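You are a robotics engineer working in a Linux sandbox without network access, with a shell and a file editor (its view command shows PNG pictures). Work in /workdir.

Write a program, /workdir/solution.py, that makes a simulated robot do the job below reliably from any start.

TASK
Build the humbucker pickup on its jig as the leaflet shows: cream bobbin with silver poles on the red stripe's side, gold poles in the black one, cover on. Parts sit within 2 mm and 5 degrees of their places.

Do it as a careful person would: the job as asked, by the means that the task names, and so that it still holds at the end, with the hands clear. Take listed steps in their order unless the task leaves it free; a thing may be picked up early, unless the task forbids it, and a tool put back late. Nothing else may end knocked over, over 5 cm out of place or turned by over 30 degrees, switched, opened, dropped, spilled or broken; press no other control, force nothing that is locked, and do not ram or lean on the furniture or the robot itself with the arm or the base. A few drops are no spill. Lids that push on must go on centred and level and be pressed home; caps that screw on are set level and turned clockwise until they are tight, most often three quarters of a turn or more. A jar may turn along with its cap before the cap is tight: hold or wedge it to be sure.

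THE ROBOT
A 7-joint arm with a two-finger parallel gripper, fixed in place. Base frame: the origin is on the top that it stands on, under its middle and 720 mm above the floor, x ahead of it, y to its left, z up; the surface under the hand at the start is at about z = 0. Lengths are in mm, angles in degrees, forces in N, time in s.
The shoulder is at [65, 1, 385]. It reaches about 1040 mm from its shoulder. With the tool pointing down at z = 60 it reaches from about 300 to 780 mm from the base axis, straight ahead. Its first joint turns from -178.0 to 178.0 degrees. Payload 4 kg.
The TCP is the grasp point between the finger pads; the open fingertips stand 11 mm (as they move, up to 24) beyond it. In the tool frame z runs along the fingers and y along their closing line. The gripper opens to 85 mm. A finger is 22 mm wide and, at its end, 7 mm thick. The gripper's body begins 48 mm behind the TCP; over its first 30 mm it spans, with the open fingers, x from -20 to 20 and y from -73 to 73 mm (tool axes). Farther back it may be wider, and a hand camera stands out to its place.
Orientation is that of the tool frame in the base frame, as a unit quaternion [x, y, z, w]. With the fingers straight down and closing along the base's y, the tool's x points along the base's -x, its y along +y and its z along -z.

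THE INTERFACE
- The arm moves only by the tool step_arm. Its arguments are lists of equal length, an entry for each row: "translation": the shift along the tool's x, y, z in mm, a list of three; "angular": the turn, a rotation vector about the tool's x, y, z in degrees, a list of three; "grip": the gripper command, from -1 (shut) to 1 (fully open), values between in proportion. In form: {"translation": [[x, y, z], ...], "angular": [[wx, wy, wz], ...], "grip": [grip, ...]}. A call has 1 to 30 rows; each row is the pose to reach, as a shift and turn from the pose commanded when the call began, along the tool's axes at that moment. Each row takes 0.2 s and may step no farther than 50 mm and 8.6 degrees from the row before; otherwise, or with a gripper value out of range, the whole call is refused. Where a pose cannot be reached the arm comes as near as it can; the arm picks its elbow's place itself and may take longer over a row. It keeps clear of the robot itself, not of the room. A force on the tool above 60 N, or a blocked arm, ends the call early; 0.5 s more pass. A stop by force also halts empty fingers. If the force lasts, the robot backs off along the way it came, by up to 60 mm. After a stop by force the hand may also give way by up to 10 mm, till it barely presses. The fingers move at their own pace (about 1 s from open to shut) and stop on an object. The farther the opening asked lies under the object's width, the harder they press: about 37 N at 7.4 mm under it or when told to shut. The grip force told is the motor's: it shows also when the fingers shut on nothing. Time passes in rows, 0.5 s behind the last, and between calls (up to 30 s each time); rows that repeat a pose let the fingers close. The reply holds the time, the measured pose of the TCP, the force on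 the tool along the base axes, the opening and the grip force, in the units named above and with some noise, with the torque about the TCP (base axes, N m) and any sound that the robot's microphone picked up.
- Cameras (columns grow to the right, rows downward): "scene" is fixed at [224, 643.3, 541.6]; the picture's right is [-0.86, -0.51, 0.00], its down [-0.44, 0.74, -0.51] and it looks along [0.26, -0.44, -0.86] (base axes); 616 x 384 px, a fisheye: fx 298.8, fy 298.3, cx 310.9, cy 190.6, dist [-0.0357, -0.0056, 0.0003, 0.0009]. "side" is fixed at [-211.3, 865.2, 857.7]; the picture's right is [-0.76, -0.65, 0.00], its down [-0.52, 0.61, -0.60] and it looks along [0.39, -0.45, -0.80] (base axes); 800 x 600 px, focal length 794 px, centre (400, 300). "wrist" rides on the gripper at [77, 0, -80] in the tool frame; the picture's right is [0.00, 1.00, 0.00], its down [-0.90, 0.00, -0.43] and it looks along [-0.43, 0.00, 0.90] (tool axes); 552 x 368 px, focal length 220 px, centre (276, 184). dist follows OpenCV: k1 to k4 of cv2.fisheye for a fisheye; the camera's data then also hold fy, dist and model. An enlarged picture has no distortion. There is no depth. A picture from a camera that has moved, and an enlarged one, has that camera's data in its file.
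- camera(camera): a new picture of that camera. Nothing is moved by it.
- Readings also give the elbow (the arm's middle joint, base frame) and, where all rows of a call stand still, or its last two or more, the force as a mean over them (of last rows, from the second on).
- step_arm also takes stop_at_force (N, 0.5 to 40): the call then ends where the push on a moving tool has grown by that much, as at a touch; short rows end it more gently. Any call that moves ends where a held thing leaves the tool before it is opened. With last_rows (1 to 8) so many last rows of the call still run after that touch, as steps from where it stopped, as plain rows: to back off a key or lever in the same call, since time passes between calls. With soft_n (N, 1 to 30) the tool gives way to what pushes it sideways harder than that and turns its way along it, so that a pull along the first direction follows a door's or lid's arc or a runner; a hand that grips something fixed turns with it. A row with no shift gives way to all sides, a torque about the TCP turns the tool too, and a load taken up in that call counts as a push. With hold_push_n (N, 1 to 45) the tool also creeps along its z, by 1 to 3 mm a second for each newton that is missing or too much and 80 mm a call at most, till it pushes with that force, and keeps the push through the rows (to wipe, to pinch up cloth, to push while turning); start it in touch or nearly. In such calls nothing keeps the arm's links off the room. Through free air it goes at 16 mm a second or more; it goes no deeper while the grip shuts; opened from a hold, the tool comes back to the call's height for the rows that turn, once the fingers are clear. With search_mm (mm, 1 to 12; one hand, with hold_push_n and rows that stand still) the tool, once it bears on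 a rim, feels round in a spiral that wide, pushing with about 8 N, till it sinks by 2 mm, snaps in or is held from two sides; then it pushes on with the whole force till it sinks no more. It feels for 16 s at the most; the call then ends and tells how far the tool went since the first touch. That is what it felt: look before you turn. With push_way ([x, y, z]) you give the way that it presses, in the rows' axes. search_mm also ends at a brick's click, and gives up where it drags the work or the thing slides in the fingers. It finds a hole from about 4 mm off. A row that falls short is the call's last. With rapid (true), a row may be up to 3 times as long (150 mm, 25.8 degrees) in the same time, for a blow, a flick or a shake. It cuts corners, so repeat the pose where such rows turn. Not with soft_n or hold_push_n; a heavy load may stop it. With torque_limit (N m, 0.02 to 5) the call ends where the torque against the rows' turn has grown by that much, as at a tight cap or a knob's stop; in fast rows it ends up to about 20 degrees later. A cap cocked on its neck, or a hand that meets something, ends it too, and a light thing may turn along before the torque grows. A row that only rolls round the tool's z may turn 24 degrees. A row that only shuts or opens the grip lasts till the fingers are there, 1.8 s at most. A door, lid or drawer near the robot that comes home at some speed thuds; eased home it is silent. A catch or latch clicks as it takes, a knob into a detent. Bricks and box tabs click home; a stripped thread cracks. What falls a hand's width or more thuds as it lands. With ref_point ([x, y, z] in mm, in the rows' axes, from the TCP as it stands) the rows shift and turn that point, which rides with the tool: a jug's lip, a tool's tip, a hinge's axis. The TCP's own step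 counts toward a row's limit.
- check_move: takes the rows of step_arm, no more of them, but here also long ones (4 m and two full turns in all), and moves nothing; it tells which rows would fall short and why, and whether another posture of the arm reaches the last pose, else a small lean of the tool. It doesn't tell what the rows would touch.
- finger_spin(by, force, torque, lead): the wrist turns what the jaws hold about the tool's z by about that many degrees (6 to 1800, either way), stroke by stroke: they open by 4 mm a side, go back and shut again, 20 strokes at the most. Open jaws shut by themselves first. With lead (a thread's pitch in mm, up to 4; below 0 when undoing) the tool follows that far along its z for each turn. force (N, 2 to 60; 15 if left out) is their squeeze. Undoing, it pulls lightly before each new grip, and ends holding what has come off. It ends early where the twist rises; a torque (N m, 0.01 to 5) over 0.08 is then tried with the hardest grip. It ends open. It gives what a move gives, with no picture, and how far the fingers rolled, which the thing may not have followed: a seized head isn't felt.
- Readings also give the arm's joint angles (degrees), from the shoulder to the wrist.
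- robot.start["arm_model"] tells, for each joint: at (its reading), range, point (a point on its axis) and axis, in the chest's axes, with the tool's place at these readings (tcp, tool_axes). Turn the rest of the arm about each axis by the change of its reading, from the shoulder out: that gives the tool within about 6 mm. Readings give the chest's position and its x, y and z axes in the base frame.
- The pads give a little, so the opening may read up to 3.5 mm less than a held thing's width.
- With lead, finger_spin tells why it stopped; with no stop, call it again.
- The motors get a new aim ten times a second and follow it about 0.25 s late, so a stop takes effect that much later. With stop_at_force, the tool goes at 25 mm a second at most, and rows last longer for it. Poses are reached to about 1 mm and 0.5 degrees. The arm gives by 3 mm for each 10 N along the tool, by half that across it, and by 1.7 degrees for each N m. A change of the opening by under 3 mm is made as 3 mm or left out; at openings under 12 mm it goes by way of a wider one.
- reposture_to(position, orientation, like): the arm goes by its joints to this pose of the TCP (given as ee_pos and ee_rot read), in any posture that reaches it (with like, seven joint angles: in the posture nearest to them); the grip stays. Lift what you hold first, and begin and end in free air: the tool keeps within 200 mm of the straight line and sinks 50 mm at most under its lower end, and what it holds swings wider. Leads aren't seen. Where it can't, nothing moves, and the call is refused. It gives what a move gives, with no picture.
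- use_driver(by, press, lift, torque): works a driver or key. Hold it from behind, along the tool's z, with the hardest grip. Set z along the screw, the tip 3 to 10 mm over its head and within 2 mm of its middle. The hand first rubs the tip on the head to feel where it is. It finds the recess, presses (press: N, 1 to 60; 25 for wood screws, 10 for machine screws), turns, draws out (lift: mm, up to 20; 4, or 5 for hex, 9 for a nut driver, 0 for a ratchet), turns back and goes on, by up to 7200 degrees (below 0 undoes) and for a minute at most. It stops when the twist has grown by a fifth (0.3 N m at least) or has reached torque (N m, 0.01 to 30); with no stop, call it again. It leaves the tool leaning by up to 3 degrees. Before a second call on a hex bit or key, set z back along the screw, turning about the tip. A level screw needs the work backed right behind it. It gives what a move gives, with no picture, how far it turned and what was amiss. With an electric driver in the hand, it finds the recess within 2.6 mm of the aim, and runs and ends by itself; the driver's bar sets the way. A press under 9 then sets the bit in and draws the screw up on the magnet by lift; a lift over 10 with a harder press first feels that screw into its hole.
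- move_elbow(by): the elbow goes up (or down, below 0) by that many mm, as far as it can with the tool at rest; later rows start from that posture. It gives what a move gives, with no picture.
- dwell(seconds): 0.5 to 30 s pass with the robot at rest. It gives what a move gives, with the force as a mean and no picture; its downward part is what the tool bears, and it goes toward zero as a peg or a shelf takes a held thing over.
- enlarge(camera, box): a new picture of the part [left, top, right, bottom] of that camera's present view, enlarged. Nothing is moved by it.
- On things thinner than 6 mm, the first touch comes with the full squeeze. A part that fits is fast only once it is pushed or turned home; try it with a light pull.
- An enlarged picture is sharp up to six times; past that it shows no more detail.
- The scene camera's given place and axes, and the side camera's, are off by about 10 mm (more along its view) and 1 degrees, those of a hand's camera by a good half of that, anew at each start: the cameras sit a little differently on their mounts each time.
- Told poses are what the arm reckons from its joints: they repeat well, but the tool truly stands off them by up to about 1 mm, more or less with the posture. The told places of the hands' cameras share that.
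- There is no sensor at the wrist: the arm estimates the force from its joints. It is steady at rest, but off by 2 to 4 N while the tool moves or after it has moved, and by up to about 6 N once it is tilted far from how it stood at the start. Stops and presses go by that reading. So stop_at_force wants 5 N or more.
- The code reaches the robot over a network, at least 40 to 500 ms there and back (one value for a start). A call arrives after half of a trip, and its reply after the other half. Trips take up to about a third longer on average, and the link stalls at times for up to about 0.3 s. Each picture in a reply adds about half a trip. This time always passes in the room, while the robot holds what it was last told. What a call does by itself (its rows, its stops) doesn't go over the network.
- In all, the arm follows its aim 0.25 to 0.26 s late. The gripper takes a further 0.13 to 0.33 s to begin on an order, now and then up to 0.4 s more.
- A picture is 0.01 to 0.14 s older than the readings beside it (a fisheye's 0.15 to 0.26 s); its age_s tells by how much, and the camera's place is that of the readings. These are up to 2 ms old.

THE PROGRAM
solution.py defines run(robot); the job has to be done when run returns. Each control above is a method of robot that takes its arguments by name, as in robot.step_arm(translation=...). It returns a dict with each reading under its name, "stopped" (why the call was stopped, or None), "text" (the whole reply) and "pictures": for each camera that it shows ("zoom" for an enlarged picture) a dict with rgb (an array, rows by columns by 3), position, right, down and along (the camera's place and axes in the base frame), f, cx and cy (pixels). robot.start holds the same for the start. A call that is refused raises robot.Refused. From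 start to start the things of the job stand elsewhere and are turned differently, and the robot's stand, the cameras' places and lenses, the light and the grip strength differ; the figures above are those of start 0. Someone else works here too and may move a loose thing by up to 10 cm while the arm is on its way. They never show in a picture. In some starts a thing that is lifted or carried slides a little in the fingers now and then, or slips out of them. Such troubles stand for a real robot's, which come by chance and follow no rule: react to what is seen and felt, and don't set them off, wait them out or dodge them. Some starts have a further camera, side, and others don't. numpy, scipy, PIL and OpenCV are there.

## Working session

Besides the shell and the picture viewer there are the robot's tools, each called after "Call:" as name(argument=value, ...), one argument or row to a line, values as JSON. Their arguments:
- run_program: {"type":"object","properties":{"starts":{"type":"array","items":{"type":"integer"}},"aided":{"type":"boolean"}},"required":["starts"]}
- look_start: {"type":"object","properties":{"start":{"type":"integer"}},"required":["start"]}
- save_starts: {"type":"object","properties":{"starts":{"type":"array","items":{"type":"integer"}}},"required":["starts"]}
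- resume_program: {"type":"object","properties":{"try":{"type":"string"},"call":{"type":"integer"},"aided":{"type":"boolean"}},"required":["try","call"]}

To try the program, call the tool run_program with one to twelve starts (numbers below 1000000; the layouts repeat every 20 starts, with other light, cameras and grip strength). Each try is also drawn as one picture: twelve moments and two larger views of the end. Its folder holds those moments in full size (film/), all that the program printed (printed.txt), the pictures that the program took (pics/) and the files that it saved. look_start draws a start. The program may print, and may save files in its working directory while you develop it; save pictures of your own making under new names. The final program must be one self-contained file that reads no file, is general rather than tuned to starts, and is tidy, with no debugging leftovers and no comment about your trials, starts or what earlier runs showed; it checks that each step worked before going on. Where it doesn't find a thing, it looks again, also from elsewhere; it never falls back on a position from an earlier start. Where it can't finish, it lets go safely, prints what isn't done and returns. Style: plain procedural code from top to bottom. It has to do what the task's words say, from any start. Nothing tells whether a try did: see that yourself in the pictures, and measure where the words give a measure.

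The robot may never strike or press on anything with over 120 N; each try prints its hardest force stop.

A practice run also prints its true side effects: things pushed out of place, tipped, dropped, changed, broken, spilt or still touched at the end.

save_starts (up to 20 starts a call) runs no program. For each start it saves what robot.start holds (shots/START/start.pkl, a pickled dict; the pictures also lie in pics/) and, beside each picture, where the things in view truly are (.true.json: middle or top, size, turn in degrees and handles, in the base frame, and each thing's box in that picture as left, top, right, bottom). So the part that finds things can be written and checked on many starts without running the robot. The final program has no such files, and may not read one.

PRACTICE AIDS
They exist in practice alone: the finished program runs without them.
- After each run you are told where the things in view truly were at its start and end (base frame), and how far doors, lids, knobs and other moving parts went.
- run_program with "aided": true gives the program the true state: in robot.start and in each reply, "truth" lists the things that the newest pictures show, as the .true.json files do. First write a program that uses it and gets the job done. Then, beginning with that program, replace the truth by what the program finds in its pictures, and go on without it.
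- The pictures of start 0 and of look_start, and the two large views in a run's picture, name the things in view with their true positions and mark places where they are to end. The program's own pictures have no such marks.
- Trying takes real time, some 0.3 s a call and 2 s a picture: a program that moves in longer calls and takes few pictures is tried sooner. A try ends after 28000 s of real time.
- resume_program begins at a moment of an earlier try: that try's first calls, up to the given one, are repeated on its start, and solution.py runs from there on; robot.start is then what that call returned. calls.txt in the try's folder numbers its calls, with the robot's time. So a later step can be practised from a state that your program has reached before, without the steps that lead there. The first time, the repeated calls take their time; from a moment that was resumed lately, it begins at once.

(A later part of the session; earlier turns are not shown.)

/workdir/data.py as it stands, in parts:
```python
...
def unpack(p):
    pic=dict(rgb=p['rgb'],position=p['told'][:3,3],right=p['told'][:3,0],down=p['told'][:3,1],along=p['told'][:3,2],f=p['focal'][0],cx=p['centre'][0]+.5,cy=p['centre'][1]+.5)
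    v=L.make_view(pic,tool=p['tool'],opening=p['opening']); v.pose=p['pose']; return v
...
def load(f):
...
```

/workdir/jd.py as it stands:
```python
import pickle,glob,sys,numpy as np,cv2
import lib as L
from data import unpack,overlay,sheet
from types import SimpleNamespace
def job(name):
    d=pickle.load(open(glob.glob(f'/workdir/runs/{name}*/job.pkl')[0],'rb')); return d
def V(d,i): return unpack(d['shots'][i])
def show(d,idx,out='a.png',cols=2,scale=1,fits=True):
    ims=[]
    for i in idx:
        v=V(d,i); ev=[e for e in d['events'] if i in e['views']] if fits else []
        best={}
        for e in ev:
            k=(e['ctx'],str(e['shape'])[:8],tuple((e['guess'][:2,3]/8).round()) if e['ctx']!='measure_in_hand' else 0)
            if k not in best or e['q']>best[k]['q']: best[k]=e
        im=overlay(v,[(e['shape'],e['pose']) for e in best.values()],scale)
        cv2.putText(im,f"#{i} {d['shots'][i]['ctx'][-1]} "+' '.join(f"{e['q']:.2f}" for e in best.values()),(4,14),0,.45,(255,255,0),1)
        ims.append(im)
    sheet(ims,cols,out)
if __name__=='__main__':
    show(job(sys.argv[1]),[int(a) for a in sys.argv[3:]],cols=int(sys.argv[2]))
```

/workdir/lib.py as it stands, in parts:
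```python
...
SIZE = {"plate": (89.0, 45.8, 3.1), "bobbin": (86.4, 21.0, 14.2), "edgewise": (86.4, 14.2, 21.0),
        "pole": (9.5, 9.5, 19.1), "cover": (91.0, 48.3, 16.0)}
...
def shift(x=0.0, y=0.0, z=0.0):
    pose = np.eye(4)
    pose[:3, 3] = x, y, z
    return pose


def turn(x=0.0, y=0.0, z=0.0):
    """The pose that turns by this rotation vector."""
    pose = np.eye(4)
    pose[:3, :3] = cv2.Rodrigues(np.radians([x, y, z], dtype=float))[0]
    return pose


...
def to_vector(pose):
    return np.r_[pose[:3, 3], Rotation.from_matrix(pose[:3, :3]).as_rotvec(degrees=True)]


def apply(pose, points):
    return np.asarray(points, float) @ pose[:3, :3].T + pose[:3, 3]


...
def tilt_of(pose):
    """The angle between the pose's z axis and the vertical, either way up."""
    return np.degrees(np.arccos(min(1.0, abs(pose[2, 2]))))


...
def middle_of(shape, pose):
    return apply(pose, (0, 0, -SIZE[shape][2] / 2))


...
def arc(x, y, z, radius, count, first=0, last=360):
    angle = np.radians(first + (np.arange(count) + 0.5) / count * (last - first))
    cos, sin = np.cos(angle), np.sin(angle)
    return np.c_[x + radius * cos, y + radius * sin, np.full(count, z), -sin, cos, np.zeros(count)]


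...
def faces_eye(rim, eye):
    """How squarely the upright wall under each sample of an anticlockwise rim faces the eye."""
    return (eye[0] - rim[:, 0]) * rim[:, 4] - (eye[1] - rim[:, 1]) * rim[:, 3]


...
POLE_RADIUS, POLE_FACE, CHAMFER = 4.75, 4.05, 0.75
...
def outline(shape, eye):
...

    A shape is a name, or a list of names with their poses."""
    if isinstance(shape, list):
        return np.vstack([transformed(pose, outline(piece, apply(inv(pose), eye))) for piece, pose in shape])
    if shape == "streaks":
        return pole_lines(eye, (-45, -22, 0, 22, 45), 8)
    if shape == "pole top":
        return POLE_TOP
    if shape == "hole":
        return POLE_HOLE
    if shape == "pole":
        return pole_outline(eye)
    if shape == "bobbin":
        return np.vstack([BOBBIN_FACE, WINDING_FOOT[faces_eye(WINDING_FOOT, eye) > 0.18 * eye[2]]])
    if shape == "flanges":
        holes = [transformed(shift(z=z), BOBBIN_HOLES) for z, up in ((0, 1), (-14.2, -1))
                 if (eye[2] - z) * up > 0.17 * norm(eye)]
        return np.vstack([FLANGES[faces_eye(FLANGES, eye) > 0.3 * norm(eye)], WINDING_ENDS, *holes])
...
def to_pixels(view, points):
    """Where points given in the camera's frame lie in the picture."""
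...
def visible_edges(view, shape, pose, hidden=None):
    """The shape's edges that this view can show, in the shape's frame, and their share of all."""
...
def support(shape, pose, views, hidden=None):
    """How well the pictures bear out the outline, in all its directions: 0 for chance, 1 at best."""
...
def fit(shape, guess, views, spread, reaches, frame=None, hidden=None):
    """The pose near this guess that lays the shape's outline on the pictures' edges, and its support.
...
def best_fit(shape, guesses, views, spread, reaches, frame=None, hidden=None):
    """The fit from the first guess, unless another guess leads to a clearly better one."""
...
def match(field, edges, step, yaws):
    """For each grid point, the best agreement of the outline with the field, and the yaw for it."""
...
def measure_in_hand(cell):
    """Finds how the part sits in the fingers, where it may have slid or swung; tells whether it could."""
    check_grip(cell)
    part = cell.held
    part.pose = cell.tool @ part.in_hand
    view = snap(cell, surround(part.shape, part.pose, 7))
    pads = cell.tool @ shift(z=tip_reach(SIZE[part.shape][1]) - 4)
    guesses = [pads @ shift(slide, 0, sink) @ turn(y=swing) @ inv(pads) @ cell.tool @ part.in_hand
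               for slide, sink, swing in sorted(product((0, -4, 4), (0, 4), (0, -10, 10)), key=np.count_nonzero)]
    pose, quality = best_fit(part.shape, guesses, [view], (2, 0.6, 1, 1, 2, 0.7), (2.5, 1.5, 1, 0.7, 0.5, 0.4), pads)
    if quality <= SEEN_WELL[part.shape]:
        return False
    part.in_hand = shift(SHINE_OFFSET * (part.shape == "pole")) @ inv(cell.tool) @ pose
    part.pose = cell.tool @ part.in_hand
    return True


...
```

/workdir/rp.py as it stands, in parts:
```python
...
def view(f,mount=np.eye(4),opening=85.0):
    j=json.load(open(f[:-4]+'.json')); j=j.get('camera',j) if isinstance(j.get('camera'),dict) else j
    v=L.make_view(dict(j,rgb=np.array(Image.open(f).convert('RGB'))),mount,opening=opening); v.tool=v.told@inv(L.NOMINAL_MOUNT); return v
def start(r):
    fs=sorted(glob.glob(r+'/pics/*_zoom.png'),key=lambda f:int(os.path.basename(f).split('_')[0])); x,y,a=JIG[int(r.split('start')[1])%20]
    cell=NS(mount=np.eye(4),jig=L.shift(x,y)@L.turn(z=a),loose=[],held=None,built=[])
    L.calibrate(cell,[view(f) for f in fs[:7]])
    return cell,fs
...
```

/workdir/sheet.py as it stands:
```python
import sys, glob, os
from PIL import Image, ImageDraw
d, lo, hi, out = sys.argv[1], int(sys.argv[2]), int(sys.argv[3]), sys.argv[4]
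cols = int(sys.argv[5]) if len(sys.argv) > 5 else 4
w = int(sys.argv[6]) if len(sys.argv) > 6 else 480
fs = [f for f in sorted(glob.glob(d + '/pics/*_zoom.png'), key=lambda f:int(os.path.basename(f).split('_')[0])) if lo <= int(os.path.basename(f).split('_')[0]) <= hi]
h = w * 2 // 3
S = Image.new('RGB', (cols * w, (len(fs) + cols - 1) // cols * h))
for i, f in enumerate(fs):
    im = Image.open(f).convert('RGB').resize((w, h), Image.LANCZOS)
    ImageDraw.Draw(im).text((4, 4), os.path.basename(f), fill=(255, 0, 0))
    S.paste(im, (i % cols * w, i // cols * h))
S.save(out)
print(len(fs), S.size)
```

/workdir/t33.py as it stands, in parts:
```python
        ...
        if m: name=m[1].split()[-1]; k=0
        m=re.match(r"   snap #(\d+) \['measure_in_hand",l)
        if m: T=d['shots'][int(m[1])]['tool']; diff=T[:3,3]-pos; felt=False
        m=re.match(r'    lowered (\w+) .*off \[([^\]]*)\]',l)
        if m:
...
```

```bash
cd /workdir && python3 - <<'E'
p='src/9_job.py'; s=open(p).read()
old='''    pose, quality = best_fit(part.shape, guesses, [view], (2, 0.6, 1, 1, 2, 0.7), (2.5, 1.5, 1, 0.7, 0.5, 0.4), pads)
'''
new='''    search = [view], (2, 0.6, 1, 1, 2, 0.7), (2.5, 1.5, 1, 0.7, 0.5, 0.4), pads
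    # The fingers are centred on the part, which places them in the picture better than the calibration does.
    rough = inv(cell.tool) @ fit(part.shape, guesses[0], *search)[0]
    view.tool = cell.tool @ shift(y=middle_of(part.shape, rough)[1])
    pose, quality = best_fit(part.shape, guesses, *search)
'''
assert old in s
open(p,'w').write(s.replace(old,new))
E
cat src/*.py | python3 -c "import sys;print(sys.stdin.read().rstrip())" > lib.py
cat > t36.py <<'E'
from rp import *
import good_035 as O
r='runs/035_start839'; cell,fs=start(r)
for M in (O,L):
 print(M.__name__)
 for n in (194,226,259,292,323):
  for op in (9.0,9.7):
    row=[]
    for dy in (-1,-.6,-.3,0,.5,1,1.5,2):
        v=view(f'{r}/pics/{n}_zoom.png',cell.mount,op); v.tool=v.tool@L.shift(y=dy)
        M.snap=lambda c,k: v
        Q=[]; bf=M.__dict__.setdefault('_bf',M.best_fit)
        def spy(*a,**k): x=bf(*a,**k); Q.append(x[1]); return x
        M.best_fit=spy
        c=NS(tool=v.tool,reading={'grip_width':op},held=NS(shape='pole',name='p',in_hand=L.shift(z=16.2)@L.turn(x=180)))
        M.measure_in_hand(c); row.append(f"{Q[-1]:.2f}")
    print('  ',n,op,*row)
E
python3 t36.py; python3 sheet.py runs/035_start830 365 530 v830.png 7 280; python3 sheet.py runs/035_start827 200 290 v827.png 6 320
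```

```text
good_035
   194 9.0 0.25 0.35 0.60 0.61 0.69 0.73 0.64 0.45
   194 9.7 0.24 0.24 0.36 0.41 0.72 0.70 0.54 0.49
   226 9.0 0.23 0.33 0.58 0.73 0.75 0.77 0.76 0.58
   226 9.7 0.23 0.34 0.55 0.52 0.76 0.74 0.70 0.50
   259 9.0 0.12 0.38 0.57 0.74 0.75 0.69 0.60 0.46
   259 9.7 0.15 0.25 0.38 0.65 0.76 0.69 0.55 0.37
   292 9.0 0.24 0.28 0.60 0.66 0.72 0.75 0.67 0.57
   292 9.7 0.19 0.21 0.47 0.53 0.74 0.71 0.69 0.49
   323 9.0 0.19 0.36 0.63 0.71 0.68 0.73 0.74 0.49
   323 9.7 0.17 0.36 0.36 0.69 0.73 0.75 0.65 0.54
lib
   194 9.0 0.13 0.72 0.75 0.71 0.70 0.68 0.69 0.70
   194 9.7 0.17 0.35 0.74 0.74 0.73 0.73 0.72 0.65
   226 9.0 0.28 0.69 0.72 0.70 0.77 0.75 0.71 0.61
   226 9.7 0.24 0.72 0.73 0.74 0.76 0.77 0.73 0.50
   259 9.0 0.23 0.63 0.66 0.70 0.73 0.71 0.64 0.67
   259 9.7 0.14 0.56 0.72 0.75 0.76 0.70 0.67 0.61
   292 9.0 0.20 0.60 0.65 0.68 0.72 0.64 0.65 0.60
   292 9.7 0.15 0.66 0.68 0.70 0.75 0.71 0.52 0.46
   323 9.0 0.32 0.71 0.71 0.70 0.71 0.73 0.67 0.65
   323 9.7 0.19 0.72 0.72 0.72 0.73 0.73 0.71 0.65
43 (1960, 1302)
17 (1920, 639)
```

View /workdir/v830.png

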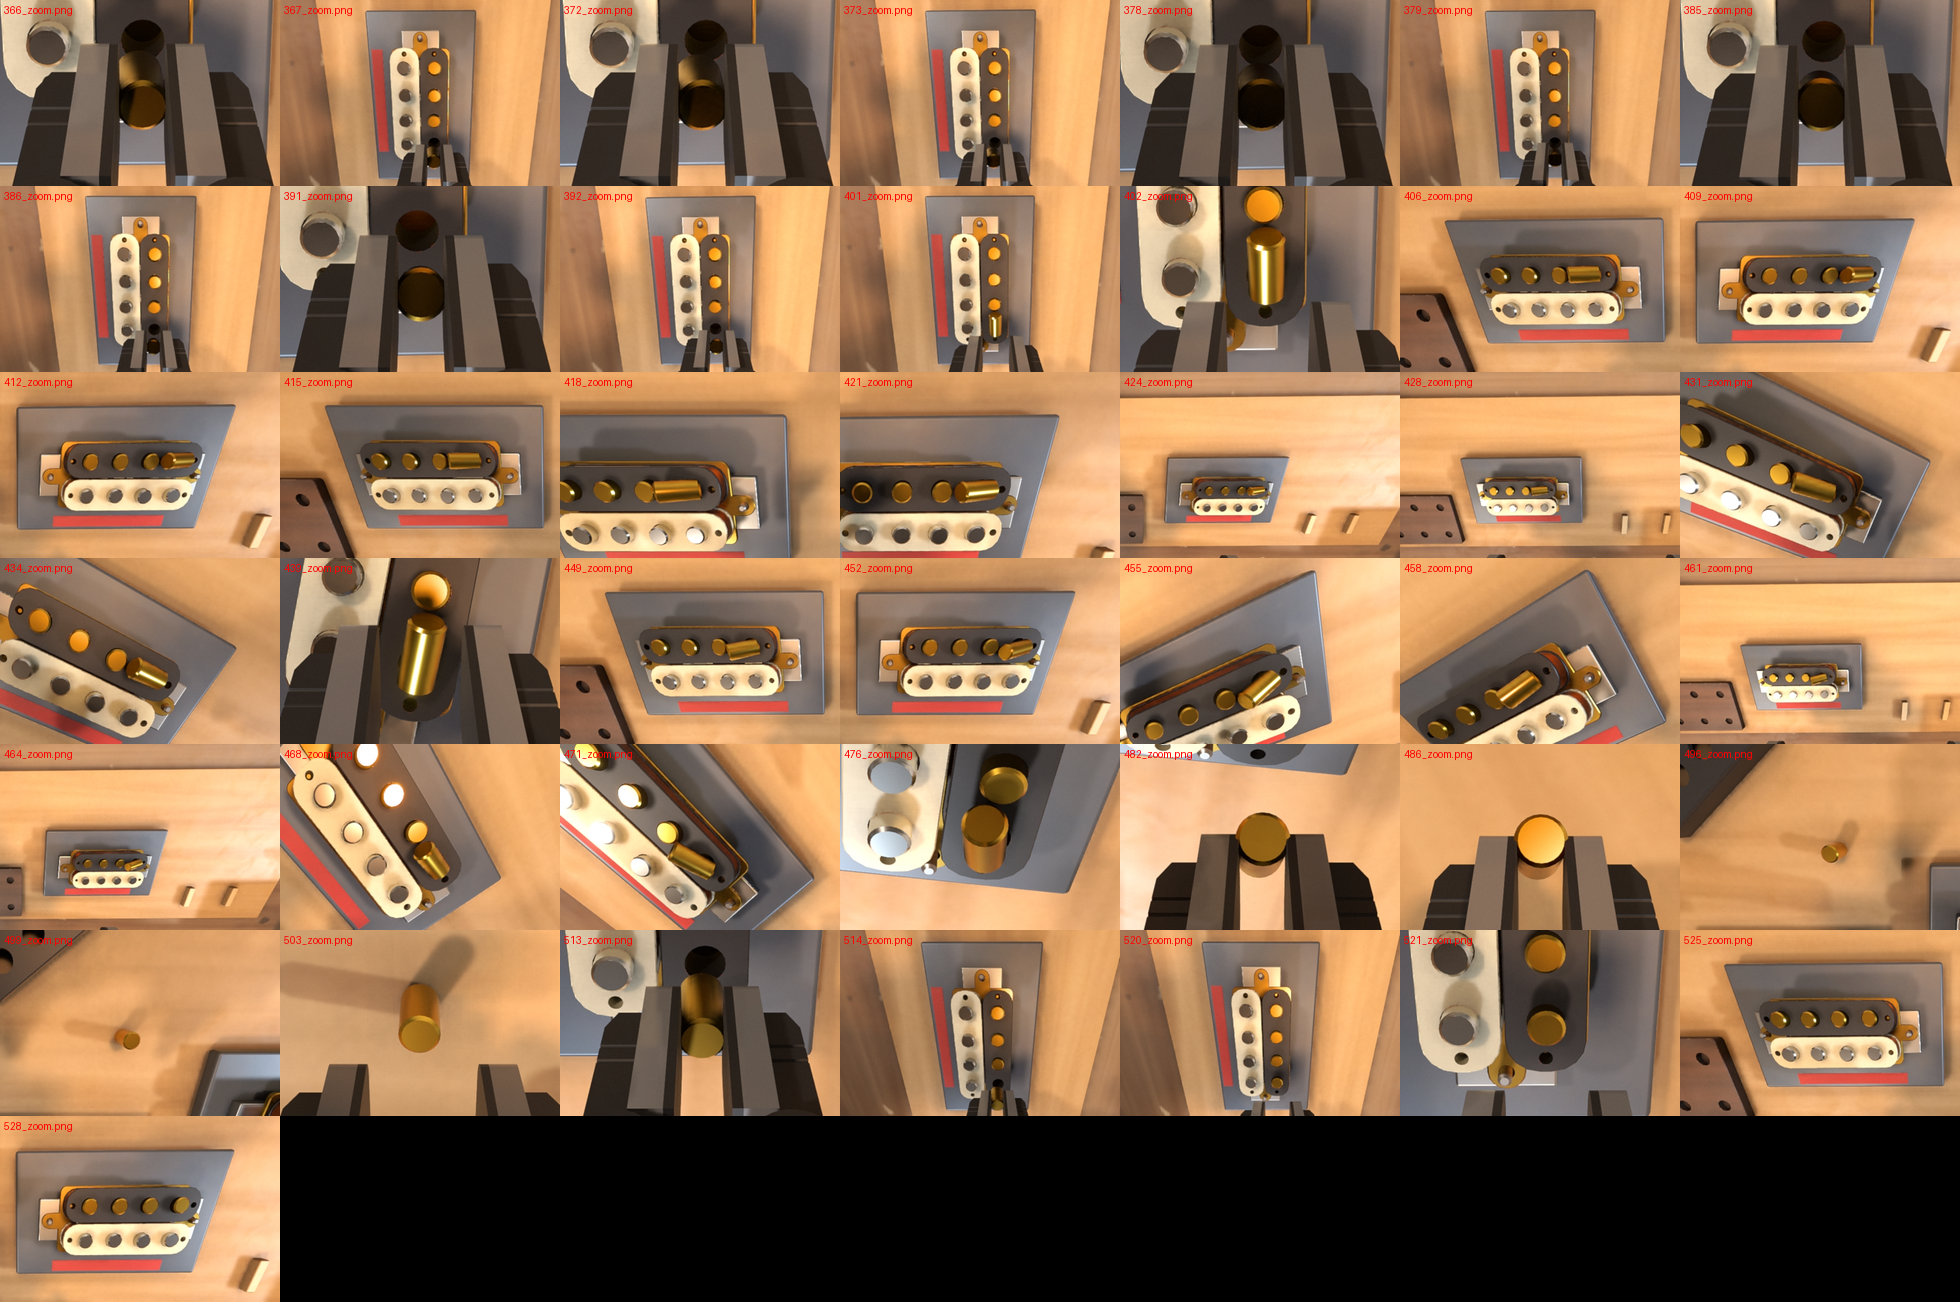

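View /workdir/v827.png

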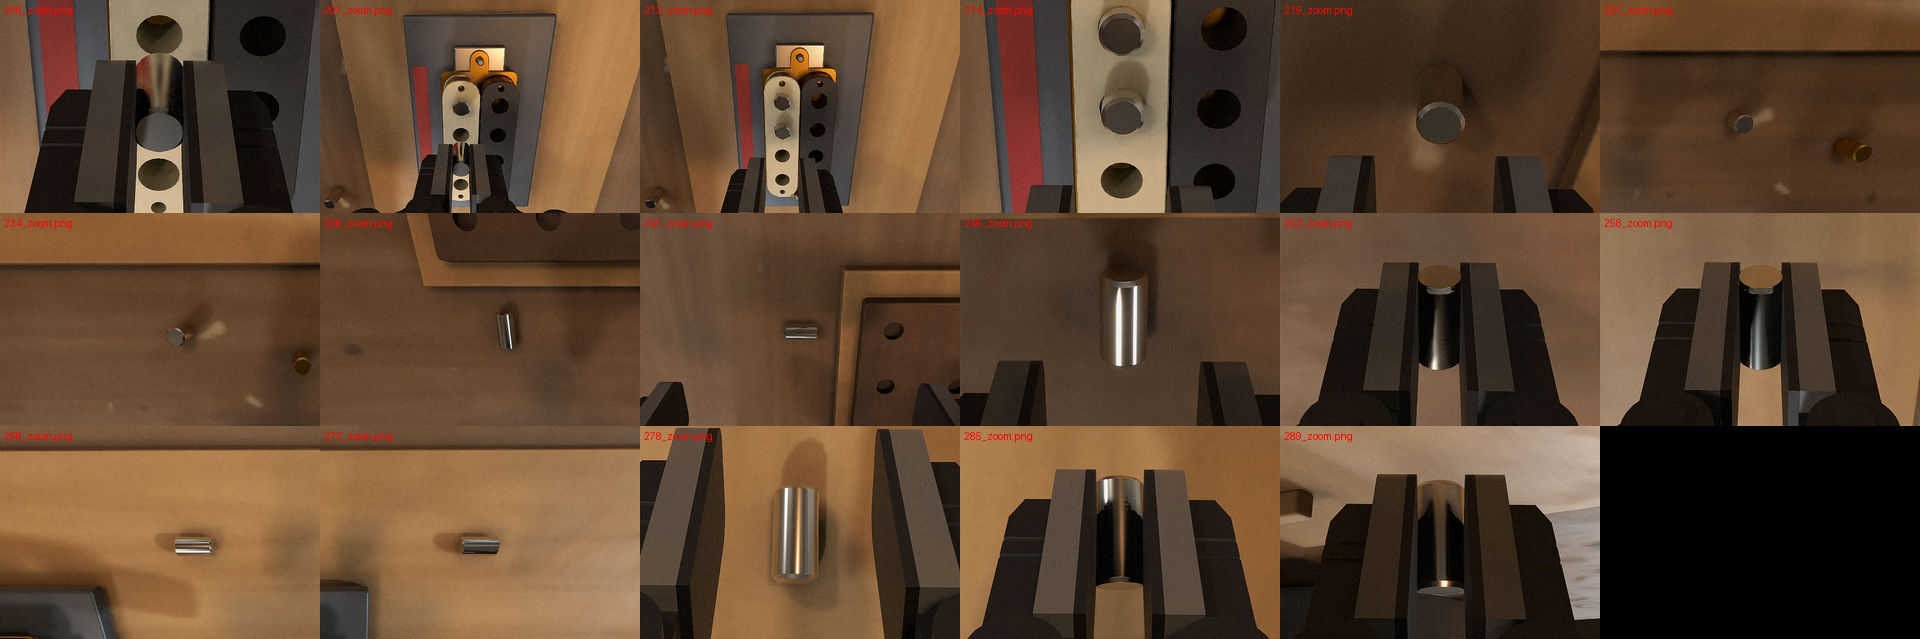

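```bash
cd /workdir && grep -n "def overlay" -A14 data.py jd.py | head -50; cat > t37.py <<'E'
from rp import *
import cv2
r='runs/035_start830'; cell,fs=start(r); print(L.to_vector(cell.mount))
def draw(v,poses):
    im=np.clip((v.rgb/255)**0.6*255,0,255).astype(np.uint8).copy()
    for p,c in poses:
        e,_=L.visible_edges(v,'pole',p); px=L.to_pixels(v,L.apply(inv(v.pose)@p,e[:,:3]))
        for x,y in px: cv2.circle(im,(int(round(x)),int(round(y))),1,c,-1)
    return im[20:330,150:410]
ims=[]; ih=L.shift(z=16.2)@L.turn(x=180)
for n in (339,360,366,372,378,385,391,513):
    v=view(f'{r}/pics/{n}_zoom.png',cell.mount,9.4)
    if n in (339,360,513): ih=L.shift(z=16.2)@L.turn(x=180)
    L.snap=lambda c,k: v
    Q=[]; bf=L.__dict__.setdefault('_bf',L.best_fit)
    def spy(*a,**k): x=bf(*a,**k); Q.append(x); return x
    L.best_fit=spy
    c=NS(tool=v.tool,reading={'grip_width':9.4},held=NS(shape='pole',name='p',in_hand=ih))
    ok=L.measure_in_hand(c); ih=c.held.in_hand
    print(n,ok,f'{Q[-1][1]:.2f}',L.to_vector(ih@L.turn(x=180)),'tool tilt',round(L.tilt_of(v.tool),1),v.tool[:3,3])
    ims.append(np.vstack([draw(v,[]),draw(v,[(Q[-1][0],(0,255,0))])]))
Image.fromarray(np.hstack(ims)).save('v830b.png')
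E
python3 t37.py
```

```text
data.py:18:def overlay(v,items,scale=1):
data.py-19-    im=np.ascontiguousarray(cv2.resize(np.clip(v.rgb,0,255).astype(np.uint8),None,fx=scale,fy=scale,interpolation=cv2.INTER_CUBIC))
data.py-20-    for shape,pose,*col in items:
data.py-21-        e=L.outline(shape,L.apply(L.inv(pose),v.pose[:3,3]))
data.py-22-        for q in L.to_pixels(v,L.apply(L.inv(v.pose)@pose,e[:,:3])):
data.py-23-            x,y=np.round((q+.5)*scale-.5).astype(int)
data.py-24-            if 0<=x<im.shape[1] and 0<=y<im.shape[0]: im[y,x]=col[0] if col else (0,255,0)
data.py-25-    return im
data.py-26-def sheet(ims,cols,out):
data.py-27-    from PIL import Image
data.py-28-    ims=list(ims)+[ims[0]*0]*(-len(ims)%cols)
data.py-29-    Image.fromarray(np.vstack([np.hstack(ims[i:i+cols]) for i in range(0,len(ims),cols)])).save('/workdir/pics/'+out)
[ 0.53  7.41  0.89 -0.09 -0.06  0.28]
339 True 0.38 [-2.55 -0.05 20.46 -0.07 10.43  0.01] tool tilt 0.1 [ 406.08 -189.69  116.32]
360 True 0.66 [ 0.43  0.32 16.15  0.01 -9.86 -0.00] tool tilt 0.6 [ 388.17 -191.05   95.16]
366 True 0.58 [  0.40   0.52  16.08  -0.00 -10.07  -0.00] tool tilt 11.7 [ 383.90 -190.99   95.86]
372 True 0.47 [  0.56   0.57  15.91  -0.01 -10.14  -0.00] tool tilt 11.6 [ 384.31 -190.00   95.68]
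378 True 0.47 [  1.00   0.52  15.72   0.00 -10.49   0.00] tool tilt 11.6 [ 384.88 -190.67   95.24]
385 True 0.52 [  1.40   0.48  15.61  -0.01 -10.72   0.00] tool tilt 11.4 [ 384.18 -190.29   95.00]
391 True 0.57 [  1.71   0.41  15.49  -0.02 -10.75   0.00] tool tilt 11.4 [ 383.83 -191.61   95.26]
513 True 0.68 [ 1.12  0.30 16.36  0.19  0.20 -0.00] tool tilt 0.2 [ 388.90 -191.63   94.41]
```

View /workdir/v830b.png

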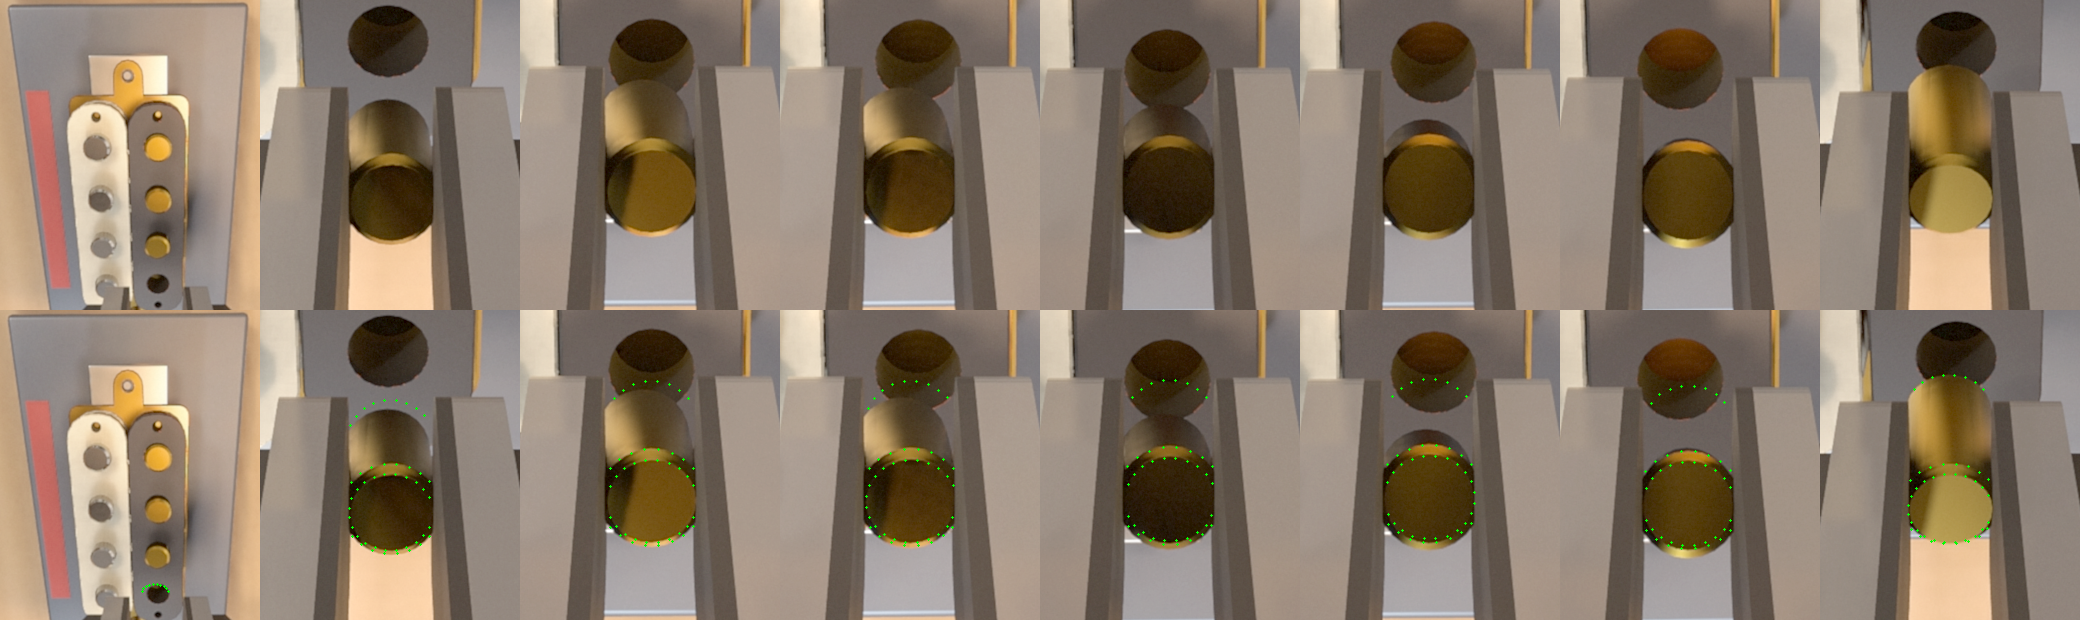

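```bash
cd /workdir && cat jd.py; cat > t38.py <<'E'
# dataset of in-hand pole pictures (views + prior in_hand + outcome)
from rp import *
import pickle,re
from jd import V
D=[]
for f in sorted(glob.glob('runs/0[123]*/job.pkl')):
    if int(f[5:8]) not in (17,18,19,22,24,26,27,32,34): continue
    d=pickle.load(open(f,'rb')); first={}
    for e in d['events']:
        if e['ctx']=='measure_in_hand' and e['shape']=='pole': first.setdefault(e['views'][0],e)
    outcome={}; last=None
    for l in open(f.replace('job.pkl','log.txt')):
        m=re.match(r"   snap #(\d+) \['measure_in_hand",l)
        if m: last=int(m[1])
        m=re.match(r'    lowered (\w+)',l)
        if m and last is not None: outcome[last]=m[1]=='True'; last=None
    for i,e in first.items():
        s=d['shots'][i]
        D.append(dict(run=f[5:-8],i=i,shot={k:s[k] for k in('rgb','told','pose','tool','opening','focal','centre')},prior=inv(s['tool'])@e['guess'],ctx=s['ctx'][-2],ok=outcome.get(i)))
cell,fs=start('runs/035_start830')
for n in (360,366,372,378,385,391,513):
    v=view(f'runs/035_start830/pics/{n}_zoom.png',cell.mount,9.4)
    D.append(dict(run='035_start830',i=n,shot=dict(rgb=v.rgb.astype(np.uint8),told=v.told,pose=v.pose,tool=v.tool,opening=9.4,focal=v.focal,centre=v.centre),prior=L.shift(z=16.2)@L.turn(x=180),ctx='insert',ok=n==513))
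pickle.dump(D,open('inhand.pkl','wb')); from collections import Counter; print(len(D),Counter((x['ctx'],x['ok']) for x in D))
E
python3 t38.py; df -h . | tail -1
```

```text
import pickle,glob,sys,numpy as np,cv2
import lib as L
from data import unpack,overlay,sheet
from types import SimpleNamespace
def job(name):
    d=pickle.load(open(glob.glob(f'/workdir/runs/{name}*/job.pkl')[0],'rb')); return d
def V(d,i): return unpack(d['shots'][i])
def show(d,idx,out='a.png',cols=2,scale=1,fits=True):
    ims=[]
    for i in idx:
        v=V(d,i); ev=[e for e in d['events'] if i in e['views']] if fits else []
        best={}
        for e in ev:
            k=(e['ctx'],str(e['shape'])[:8],tuple((e['guess'][:2,3]/8).round()) if e['ctx']!='measure_in_hand' else 0)
            if k not in best or e['q']>best[k]['q']: best[k]=e
        im=overlay(v,[(e['shape'],e['pose']) for e in best.values()],scale)
        cv2.putText(im,f"#{i} {d['shots'][i]['ctx'][-1]} "+' '.join(f"{e['q']:.2f}" for e in best.values()),(4,14),0,.45,(255,255,0),1)
        ims.append(im)
    sheet(ims,cols,out)
if __name__=='__main__':
    show(job(sys.argv[1]),[int(a) for a in sys.argv[3:]],cols=int(sys.argv[2]))
722 Counter({('insert', True): 514, ('set_down', None): 106, ('insert', False): 101, ('insert', None): 1})
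/dev/vda        252G   15G   68G  18% /
```

```bash
cd /workdir && cat > t39.py <<'E'
from rp import *
import pickle,cv2
from data import unpack
from multiprocessing import Pool
D=[x for x in pickle.load(open('inhand.pkl','rb')) if x['ctx']=='insert']
_o=L.outline
def outline(s,e):
    if isinstance(s,str) and s=='foot':
        rim=L.arc(0,0,-19.1+0.5,4.6,48); return rim[L.faces_eye(rim,e)>0.4*norm(e[:2])]
    return _o(s,e)
L.outline=outline
def base(x):
    v=unpack(x['shot']); L.snap=lambda c,k: v
    c=NS(tool=v.tool,reading={'grip_width':v.opening},held=NS(shape='pole',name='p',in_hand=x['prior']))
    T=v.tool; ok=L.measure_in_hand(c)
    return v,T,ok,T@L.shift(-0.7*ok)@c.held.in_hand
SW=np.arange(-44,45,2)
def one(x):
    v,T,ok,p=base(x)
    top=L.shift(*p[:3,3])@L.shift(*-T[:3,3])@T
    s0=L.to_vector(inv(T)@p@L.turn(x=180))
    up=(inv(T)@p)[:3,2]; a0=np.degrees(np.arctan2(-up[0],-up[2]))
    rows=[]
    for s in SW:
        g=top@L.turn(y=s)@inv(top)@p
        rows.append((L.support('foot',g,[v]),L.support('pole top',g,[v]),L.support('pole',g,[v])))
    return dict(ok=ok,a0=a0,rows=np.array(rows),p=p,top=top)
if __name__=='__main__':
    with Pool(2) as P: R=P.map(one,D)
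    pickle.dump(R,open('t39.pkl','wb'))
    z=len(SW)//2
    f0=np.array([r['rows'][z-1:z+2,0].max() for r in R]); okk=np.array([x['ok']==True for x in D])
    print('foot support at fit, went in :',np.percentile(f0[okk],[0,1,3,10,25,50,90]))
    print('foot support at fit, missed  :',np.percentile(f0[~okk],[0,1,3,10,25,50,90]))
    for x,r,f in zip(D,R,f0):
        if f<0.35:
            k=r['rows'][:,0].argmax(); kt=r['rows'][:,1].argmax()
            print(x['run'],x['i'],x['ok'],r['ok'],f"a0 {r['a0']:.0f} foot0 {f:.2f} top0 {r['rows'][z,1]:.2f} | best foot {SW[k]} {r['rows'][k,0]:.2f} top there {r['rows'][k,1]:.2f} | best top {SW[kt]} {r['rows'][kt,1]:.2f}")
E
OMP_NUM_THREADS=1 python3 t39.py
```

```text
/workdir/lib.py:320: RuntimeWarning: Mean of empty slice.
  return edges[keep], keep.mean()
numpy/_core/_methods.py:144: RuntimeWarning: invalid value encountered in scalar divide
  ret = ret.dtype.type(ret / rcount)
numpy/_core/fromnumeric.py:3860: RuntimeWarning: Mean of empty slice.
  return _methods._mean(a, axis=axis, dtype=dtype,
/workdir/lib.py:320: RuntimeWarning: Mean of empty slice.
  return edges[keep], keep.mean()
numpy/_core/_methods.py:144: RuntimeWarning: invalid value encountered in scalar divide
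  ret = ret.dtype.type(ret / rcount)
numpy/_core/fromnumeric.py:3860: RuntimeWarning: Mean of empty slice.
  return _methods._mean(a, axis=axis, dtype=dtype,
multiprocessing.pool.RemoteTraceback: 
"""
Traceback (most recent call last):
  File "/workdir/t39.py", line 26, in one
    rows.append((L.support('foot',g,[v]),L.support('pole top',g,[v]),L.support('pole',g,[v])))
                 ~~~~~~~~~^^^^^^^^^^^^^^
  File "/workdir/lib.py", line 363, in support
    _, across, *contrasts = edge_profiles(view, edges, np.array([-slack, 0, slack]))
                            ~~~~~~~~~~~~~^^^^^^^^^^^^^^^^^^^^^^^^^^^^^^^^^^^^^^^^^^^
  File "/workdir/lib.py", line 334, in edge_profiles
    a, b, c, d = tones(0.8, 1), tones(0.8, -1), tones(-0.8, 1), tones(-0.8, -1)
                 ~~~~~^^^^^^^^
  File "/workdir/lib.py", line 332, in tones
    return sample(view.tones, grid + (sideways * across + lengthways * along)[:, None])
  File "/workdir/lib.py", line 266, in sample
    grid = np.clip(pixels, -1e4, 1e4).astype(np.float32).reshape(len(pixels), -1, 2)
ValueError: cannot reshape array of size 0 into shape (0,newaxis,2)
"""

The above exception was the direct cause of the following exception:

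Traceback (most recent call last):
  File "/workdir/t39.py", line 29, in <module>
    with Pool(2) as P: R=P.map(one,D)
                         ~~~~~^^^^^^^
ValueError: cannot reshape array of size 0 into shape (0,newaxis,2)
```

```bash
cd /workdir && python3 - <<'E'
s=open('t39.py').read()
s=s.replace("rim=L.arc(0,0,-19.1+0.5,4.6,48); return rim[L.faces_eye(rim,e)>0.4*norm(e[:2])]","b=np.degrees(np.arctan2(e[1],e[0])); return L.arc(0,0,-18.6,4.6,16,b-55,b+55)")
open('t39.py','w').write(s)
E
OMP_NUM_THREADS=1 python3 t39.py 2>&1 | tail -90
```

```text
foot support at fit, went in : [ 0.39  0.46  0.51  0.58  0.69  0.78  0.92]
foot support at fit, missed  : [-0.15 -0.10  0.04  0.52  0.64  0.72  0.89]
035_start830 366 False True a0 -10 foot0 0.04 top0 0.70 | best foot 22 0.92 top there 0.20 | best top -6 0.73
035_start830 372 False True a0 -10 foot0 -0.15 top0 0.67 | best foot -26 0.87 top there 0.46 | best top -2 0.68
035_start830 378 False True a0 -10 foot0 0.05 top0 0.62 | best foot 16 0.95 top there 0.23 | best top -14 0.69
035_start830 385 False True a0 -10 foot0 -0.10 top0 0.64 | best foot -28 0.91 top there 0.72 | best top -24 0.72
035_start830 391 False True a0 -10 foot0 -0.06 top0 0.66 | best foot -22 0.88 top there 0.72 | best top -8 0.74
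```

```bash
cd /workdir && cat > t40.py <<'E'
import pickle,numpy as np
np.set_printoptions(precision=1,suppress=True,linewidth=250,floatmode='fixed',sign=' ')
D=[x for x in pickle.load(open('inhand.pkl','rb')) if x['ctx']=='insert']; R=pickle.load(open('t39.pkl','rb'))
SW=np.arange(-44,45,2); z=22
for x,r in zip(D,R):
    if x['run'].startswith('035'):
        print(x['i']); print('  sw  ',SW[4:36].astype(float)/10); print('  foot',r['rows'][4:36,0]); print('  top ',r['rows'][4:36,1])
for name,sel in (('ok',True),('miss',False)):
    S=[(x,r) for x,r in zip(D,R) if x['ok']==sel and not x['run'].startswith('035')]
    print(name,len(S),'foot at 0',np.percentile([r['rows'][z,0] for x,r in S],[0,1,3,10,50]).round(2).tolist(),'top at 0',np.percentile([r['rows'][z,1] for x,r in S],[0,1,3,10,50]).round(2).tolist())
    from collections import Counter
    print('   peak',sorted(Counter(int(SW[z-3+r['rows'][z-3:z+4,0].argmax()]) for x,r in S).items()))
    print('   swung vs prior',np.percentile([abs(r['a0']-np.degrees(np.arctan2(-x['prior'][0,2],-x['prior'][2,2]))) for x,r in S],[50,90,97,99,100]))
    for x,r in S:
        if r['rows'][z,0]<0.4 or r['rows'][z,1]<0.3: print('     ',x['run'],x['i'],f"a0 {r['a0']:.0f}",r['rows'][z-3:z+4,0],r['rows'][z,1].round(2))
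E
python3 t40.py
```

```text
360
  sw   [-3.6 -3.4 -3.2 -3.0 -2.8 -2.6 -2.4 -2.2 -2.0 -1.8 -1.6 -1.4 -1.2 -1.0 -0.8 -0.6 -0.4 -0.2  0.0  0.2  0.4  0.6  0.8  1.0  1.2  1.4  1.6  1.8  2.0  2.2  2.4  2.6]
  foot [-0.0 -0.0  0.0  0.0  0.1  0.9  0.3  0.7 -0.3 -0.3 -0.3 -0.4 -0.4 -0.4 -0.4 -0.1  0.8  0.7  0.0 -0.0  0.1  0.1  0.1 -0.1 -0.1 -0.1 -0.2 -0.2 -0.2 -0.1 -0.1 -0.1]
  top  [ 0.5  0.5  0.5  0.5  0.5  0.5  0.5  0.5  0.5  0.6  0.6  0.7  0.7  0.7  0.7  0.7  0.7  0.7  0.7  0.7  0.7  0.7  0.7  0.7  0.6  0.6  0.4  0.3  0.2  0.2  0.2  0.2]
366
  sw   [-3.6 -3.4 -3.2 -3.0 -2.8 -2.6 -2.4 -2.2 -2.0 -1.8 -1.6 -1.4 -1.2 -1.0 -0.8 -0.6 -0.4 -0.2  0.0  0.2  0.4  0.6  0.8  1.0  1.2  1.4  1.6  1.8  2.0  2.2  2.4  2.6]
  foot [-0.0  0.0  0.0  0.0  0.1  0.9  0.3  0.7 -0.2 -0.3 -0.3 -0.3 -0.4 -0.4 -0.4 -0.3 -0.2  0.0 -0.1 -0.1 -0.1 -0.1 -0.2 -0.2 -0.2 -0.2 -0.0  0.1  0.6  0.9  0.6  0.0]
  top  [ 0.5  0.5  0.5  0.5  0.5  0.5  0.5  0.5  0.5  0.5  0.6  0.6  0.7  0.7  0.7  0.7  0.7  0.7  0.7  0.7  0.7  0.7  0.7  0.6  0.6  0.4  0.3  0.2  0.2  0.2  0.2  0.2]
372
  sw   [-3.6 -3.4 -3.2 -3.0 -2.8 -2.6 -2.4 -2.2 -2.0 -1.8 -1.6 -1.4 -1.2 -1.0 -0.8 -0.6 -0.4 -0.2  0.0  0.2  0.4  0.6  0.8  1.0  1.2  1.4  1.6  1.8  2.0  2.2  2.4  2.6]
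  foot [-0.0 -0.0 -0.0  0.0  0.1  0.9  0.0  0.7  0.0 -0.3 -0.3 -0.3 -0.4 -0.4 -0.3 -0.2 -0.0 -0.2 -0.2 -0.2 -0.0 -0.1 -0.2 -0.1 -0.1  0.0  0.1  0.2  0.3  0.5  0.3  0.2]
  top  [ 0.4  0.4  0.4  0.4  0.5  0.5  0.5  0.5  0.5  0.6  0.6  0.7  0.7  0.7  0.7  0.7  0.7  0.7  0.7  0.6  0.6  0.6  0.6  0.5  0.4  0.4  0.3  0.2  0.2  0.2  0.2  0.1]
378
  sw   [-3.6 -3.4 -3.2 -3.0 -2.8 -2.6 -2.4 -2.2 -2.0 -1.8 -1.6 -1.4 -1.2 -1.0 -0.8 -0.6 -0.4 -0.2  0.0  0.2  0.4  0.6  0.8  1.0  1.2  1.4  1.6  1.8  2.0  2.2  2.4  2.6]
  foot [-0.0 -0.0 -0.0 -0.0  0.5  0.8  0.2  0.8  0.0 -0.1 -0.2 -0.1  0.4 -0.0 -0.1 -0.2 -0.2 -0.1  0.0 -0.1 -0.1 -0.1 -0.1 -0.2  0.0  0.5  0.9  0.7 -0.0  0.0  0.0  0.0]
  top  [ 0.6  0.6  0.6  0.6  0.6  0.7  0.7  0.7  0.7  0.7  0.7  0.7  0.7  0.7  0.7  0.6  0.6  0.6  0.6  0.6  0.6  0.6  0.6  0.5  0.4  0.3  0.2  0.2  0.2  0.2  0.2  0.2]
385
  sw   [-3.6 -3.4 -3.2 -3.0 -2.8 -2.6 -2.4 -2.2 -2.0 -1.8 -1.6 -1.4 -1.2 -1.0 -0.8 -0.6 -0.4 -0.2  0.0  0.2  0.4  0.6  0.8  1.0  1.2  1.4  1.6  1.8  2.0  2.2  2.4  2.6]
  foot [-0.0 -0.0 -0.0  0.1  0.9  0.6  0.4  0.9 -0.0  0.9  0.3  0.0  0.1  0.1 -0.1 -0.1 -0.1 -0.2 -0.1 -0.1 -0.1 -0.1 -0.0 -0.0  0.0  0.2  0.3  0.6  0.3  0.1  0.0  0.0]
  top  [ 0.7  0.7  0.7  0.7  0.7  0.7  0.7  0.7  0.7  0.7  0.7  0.7  0.7  0.7  0.7  0.7  0.7  0.7  0.6  0.6  0.6  0.6  0.5  0.4  0.4  0.3  0.3  0.3  0.3  0.3  0.2  0.2]
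391
  sw   [-3.6 -3.4 -3.2 -3.0 -2.8 -2.6 -2.4 -2.2 -2.0 -1.8 -1.6 -1.4 -1.2 -1.0 -0.8 -0.6 -0.4 -0.2  0.0  0.2  0.4  0.6  0.8  1.0  1.2  1.4  1.6  1.8  2.0  2.2  2.4  2.6]
  foot [-0.0 -0.0 -0.0  0.1  0.9  0.5  0.5  0.9  0.6  0.0 -0.0  0.0  0.1  0.1 -0.1 -0.1 -0.1 -0.2 -0.2 -0.1  0.0 -0.0 -0.1 -0.1 -0.1  0.1  0.2  0.6  0.4  0.1  0.0  0.0]
  top  [ 0.7  0.7  0.7  0.7  0.7  0.7  0.7  0.7  0.7  0.7  0.7  0.7  0.7  0.7  0.7  0.7  0.7  0.7  0.7  0.6  0.6  0.5  0.5  0.4  0.4  0.3  0.3  0.3  0.3  0.3  0.3  0.2]
513
  sw   [-3.6 -3.4 -3.2 -3.0 -2.8 -2.6 -2.4 -2.2 -2.0 -1.8 -1.6 -1.4 -1.2 -1.0 -0.8 -0.6 -0.4 -0.2  0.0  0.2  0.4  0.6  0.8  1.0  1.2  1.4  1.6  1.8  2.0  2.2  2.4  2.6]
  foot [ 0.0 -0.0 -0.3 -0.4 -0.3 -0.3 -0.3 -0.3 -0.3 -0.3 -0.3 -0.3 -0.3 -0.3 -0.3 -0.3 -0.2  0.3  0.7  0.4 -0.2 -0.3 -0.2 -0.2 -0.1 -0.1 -0.0  0.1  0.1 -0.1 -0.1  0.1]
  top  [ 0.2  0.2  0.2  0.2  0.2  0.2  0.2  0.2  0.2  0.2  0.3  0.3  0.4  0.5  0.5  0.6  0.6  0.6  0.6  0.7  0.6  0.6  0.7  0.5  0.3  0.2  0.2  0.2  0.2  0.2  0.1  0.1]
ok 513 foot at 0 [0.39, 0.43, 0.5, 0.58, 0.78] top at 0 [0.33, 0.4, 0.45, 0.53, 0.62]
   peak [(-2, 1), (0, 505), (2, 7)]
   swung vs prior [ 0.1  0.3  0.4  0.5  0.7]
      018_start210 43 a0 -0 [-0.1 -0.1  0.2  0.4  0.2 -0.2 -0.2] 0.66
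      034_start803 51 a0 0 [-0.4 -0.4 -0.1  0.4  0.5  0.1  0.0] 0.61
miss 95 foot at 0 [0.45, 0.46, 0.48, 0.58, 0.73] top at 0 [0.26, 0.41, 0.44, 0.55, 0.66]
   peak [(0, 93), (2, 2)]
   swung vs prior [ 0.1  0.3  0.6  0.9  2.0]
      017_start3 60 a0 0 [-0.5 -0.5 -0.2  0.5  0.4 -0.0 -0.2] 0.26
```

```bash
cd /workdir && python3 - <<'E'
p='src/2_outlines.py'; s=open(p).read()
old='''    if shape == "hole":
'''
new='''    if shape == "pole foot":
        bearing = np.degrees(np.arctan2(eye[1], eye[0]))
        return arc(0, 0, 0.5 - SIZE["pole"][2], POLE_RADIUS - 0.15, 16, bearing - 55, bearing + 55)
    if shape == "hole":
'''
assert s.count(old)==1
open(p,'w').write(s.replace(old,new))
p='src/9_job.py'; s=open(p).read()
old='''    part.pose = cell.tool @ part.in_hand
    return True
'''
new='''    part.pose = cell.tool @ part.in_hand
    # A pole's top looks much the same at any swing, so its foot has to bear the fit out.
    return part.shape != "pole" or support("pole foot", pose, [view]) > 0.2
'''
assert s.count(old)==1
open(p,'w').write(s.replace(old,new))
E
cat src/*.py | python3 -c "import sys;print(sys.stdin.read().rstrip())" > lib.py
cat > t41.py <<'E'
from rp import *
import pickle
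import good_035 as O
from data import unpack
from jd import V
from multiprocessing import Pool
from collections import Counter
D=[dict(x,shape='pole') for x in pickle.load(open('inhand.pkl','rb'))]
for f in sorted(glob.glob('runs/02[24]*/job.pkl')+glob.glob('runs/034*/job.pkl')):
    d=pickle.load(open(f,'rb')); first={}
    for e in d['events']:
        if e['ctx']=='measure_in_hand' and e['shape']!='pole': first.setdefault(e['views'][0],e)
    for i,e in first.items():
        s=d['shots'][i]; D.append(dict(run=f[5:-8],i=i,shot=s,prior=inv(s['tool'])@e['guess'],ctx=s['ctx'][-2],ok=None,shape=e['shape']))
def one(x):
    out=[]
    for M in (O,L):
        v=unpack(x['shot']); M.snap=lambda c,k: v
        c=NS(tool=v.tool,reading={'grip_width':v.opening},held=NS(shape=x['shape'],name='p',in_hand=x['prior']))
        out.append((M.measure_in_hand(c),c.held.in_hand))
    return out[0][0],out[1][0],L.to_vector(inv(out[0][1])@out[1][1])
if __name__=='__main__':
    with Pool(2) as P: R=P.map(one,D)
    print(Counter((x['shape'],x['ctx'],bool(r[0]),bool(r[1])) for x,r in zip(D,R)))
    for sh in ('plate','bobbin','pole','cover'):
        A=np.array([r[2] for x,r in zip(D,R) if x['shape']==sh and x['ctx']=='insert']); print(sh,len(A),'sd',A.std(0),'max',np.abs(A).max(0))
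    for x,r in zip(D,R):
        if x['ctx']=='insert' and r[0]!=r[1]: print(x['run'],x['i'],x['ok'],r)
    print(Counter(round(np.degrees(np.arctan2(-x['prior'][0,2],-x['prior'][2,2]))/8)*8 for x in D if x['shape']=='pole' and x['ctx']=='insert'))
E
OMP_NUM_THREADS=1 python3 t41.py
```

```text
Counter({('pole', 'insert', True, True): 610, ('pole', 'set_down', True, True): 106, ('bobbin', 'insert', True, True): 65, ('plate', 'insert', True, True): 34, ('cover', 'insert', True, True): 30, ('pole', 'insert', True, False): 6, ('bobbin', 'set_down', False, False): 2, ('cover', 'set_down', False, False): 2, ('bobbin', 'set_down', True, True): 2})
plate 34 sd [ 0.00  0.00  0.00  0.00  0.00  0.00] max [ 0.01  0.01  0.02  0.02  0.01  0.01]
bobbin 65 sd [ 0.01  0.01  0.01  0.01  0.01  0.02] max [ 0.04  0.06  0.05  0.05  0.03  0.08]
pole 616 sd [ 0.09  0.03  0.19  0.06  0.41  0.00] max [  2.22   0.26   4.63   0.42  10.08   0.03]
cover 30 sd [ 0.01  0.00  0.01  0.01  0.00  0.01] max [ 0.02  0.02  0.03  0.03  0.01  0.03]
035_start830 360 False (True, False, array([ 2.22, -0.26,  4.63, -0.16, -1.44, -0.02]))
035_start830 366 False (True, False, array([ 0.02, -0.08,  0.01,  0.03,  0.01,  0.01]))
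035_start830 372 False (True, False, array([ 0.02, -0.07,  0.00,  0.05,  0.02,  0.01]))
035_start830 378 False (True, False, array([-0.00,  0.00,  0.00,  0.00, -0.00,  0.00]))
035_start830 385 False (True, False, array([ 0.67, -0.25, -0.08,  0.04, 10.08, -0.00]))
035_start830 391 False (True, False, array([-0.01, -0.00,  0.00,  0.00,  0.03,  0.00]))
Counter({0: 568, 8: 26, -8: 10, 16: 8, 24: 4})
```

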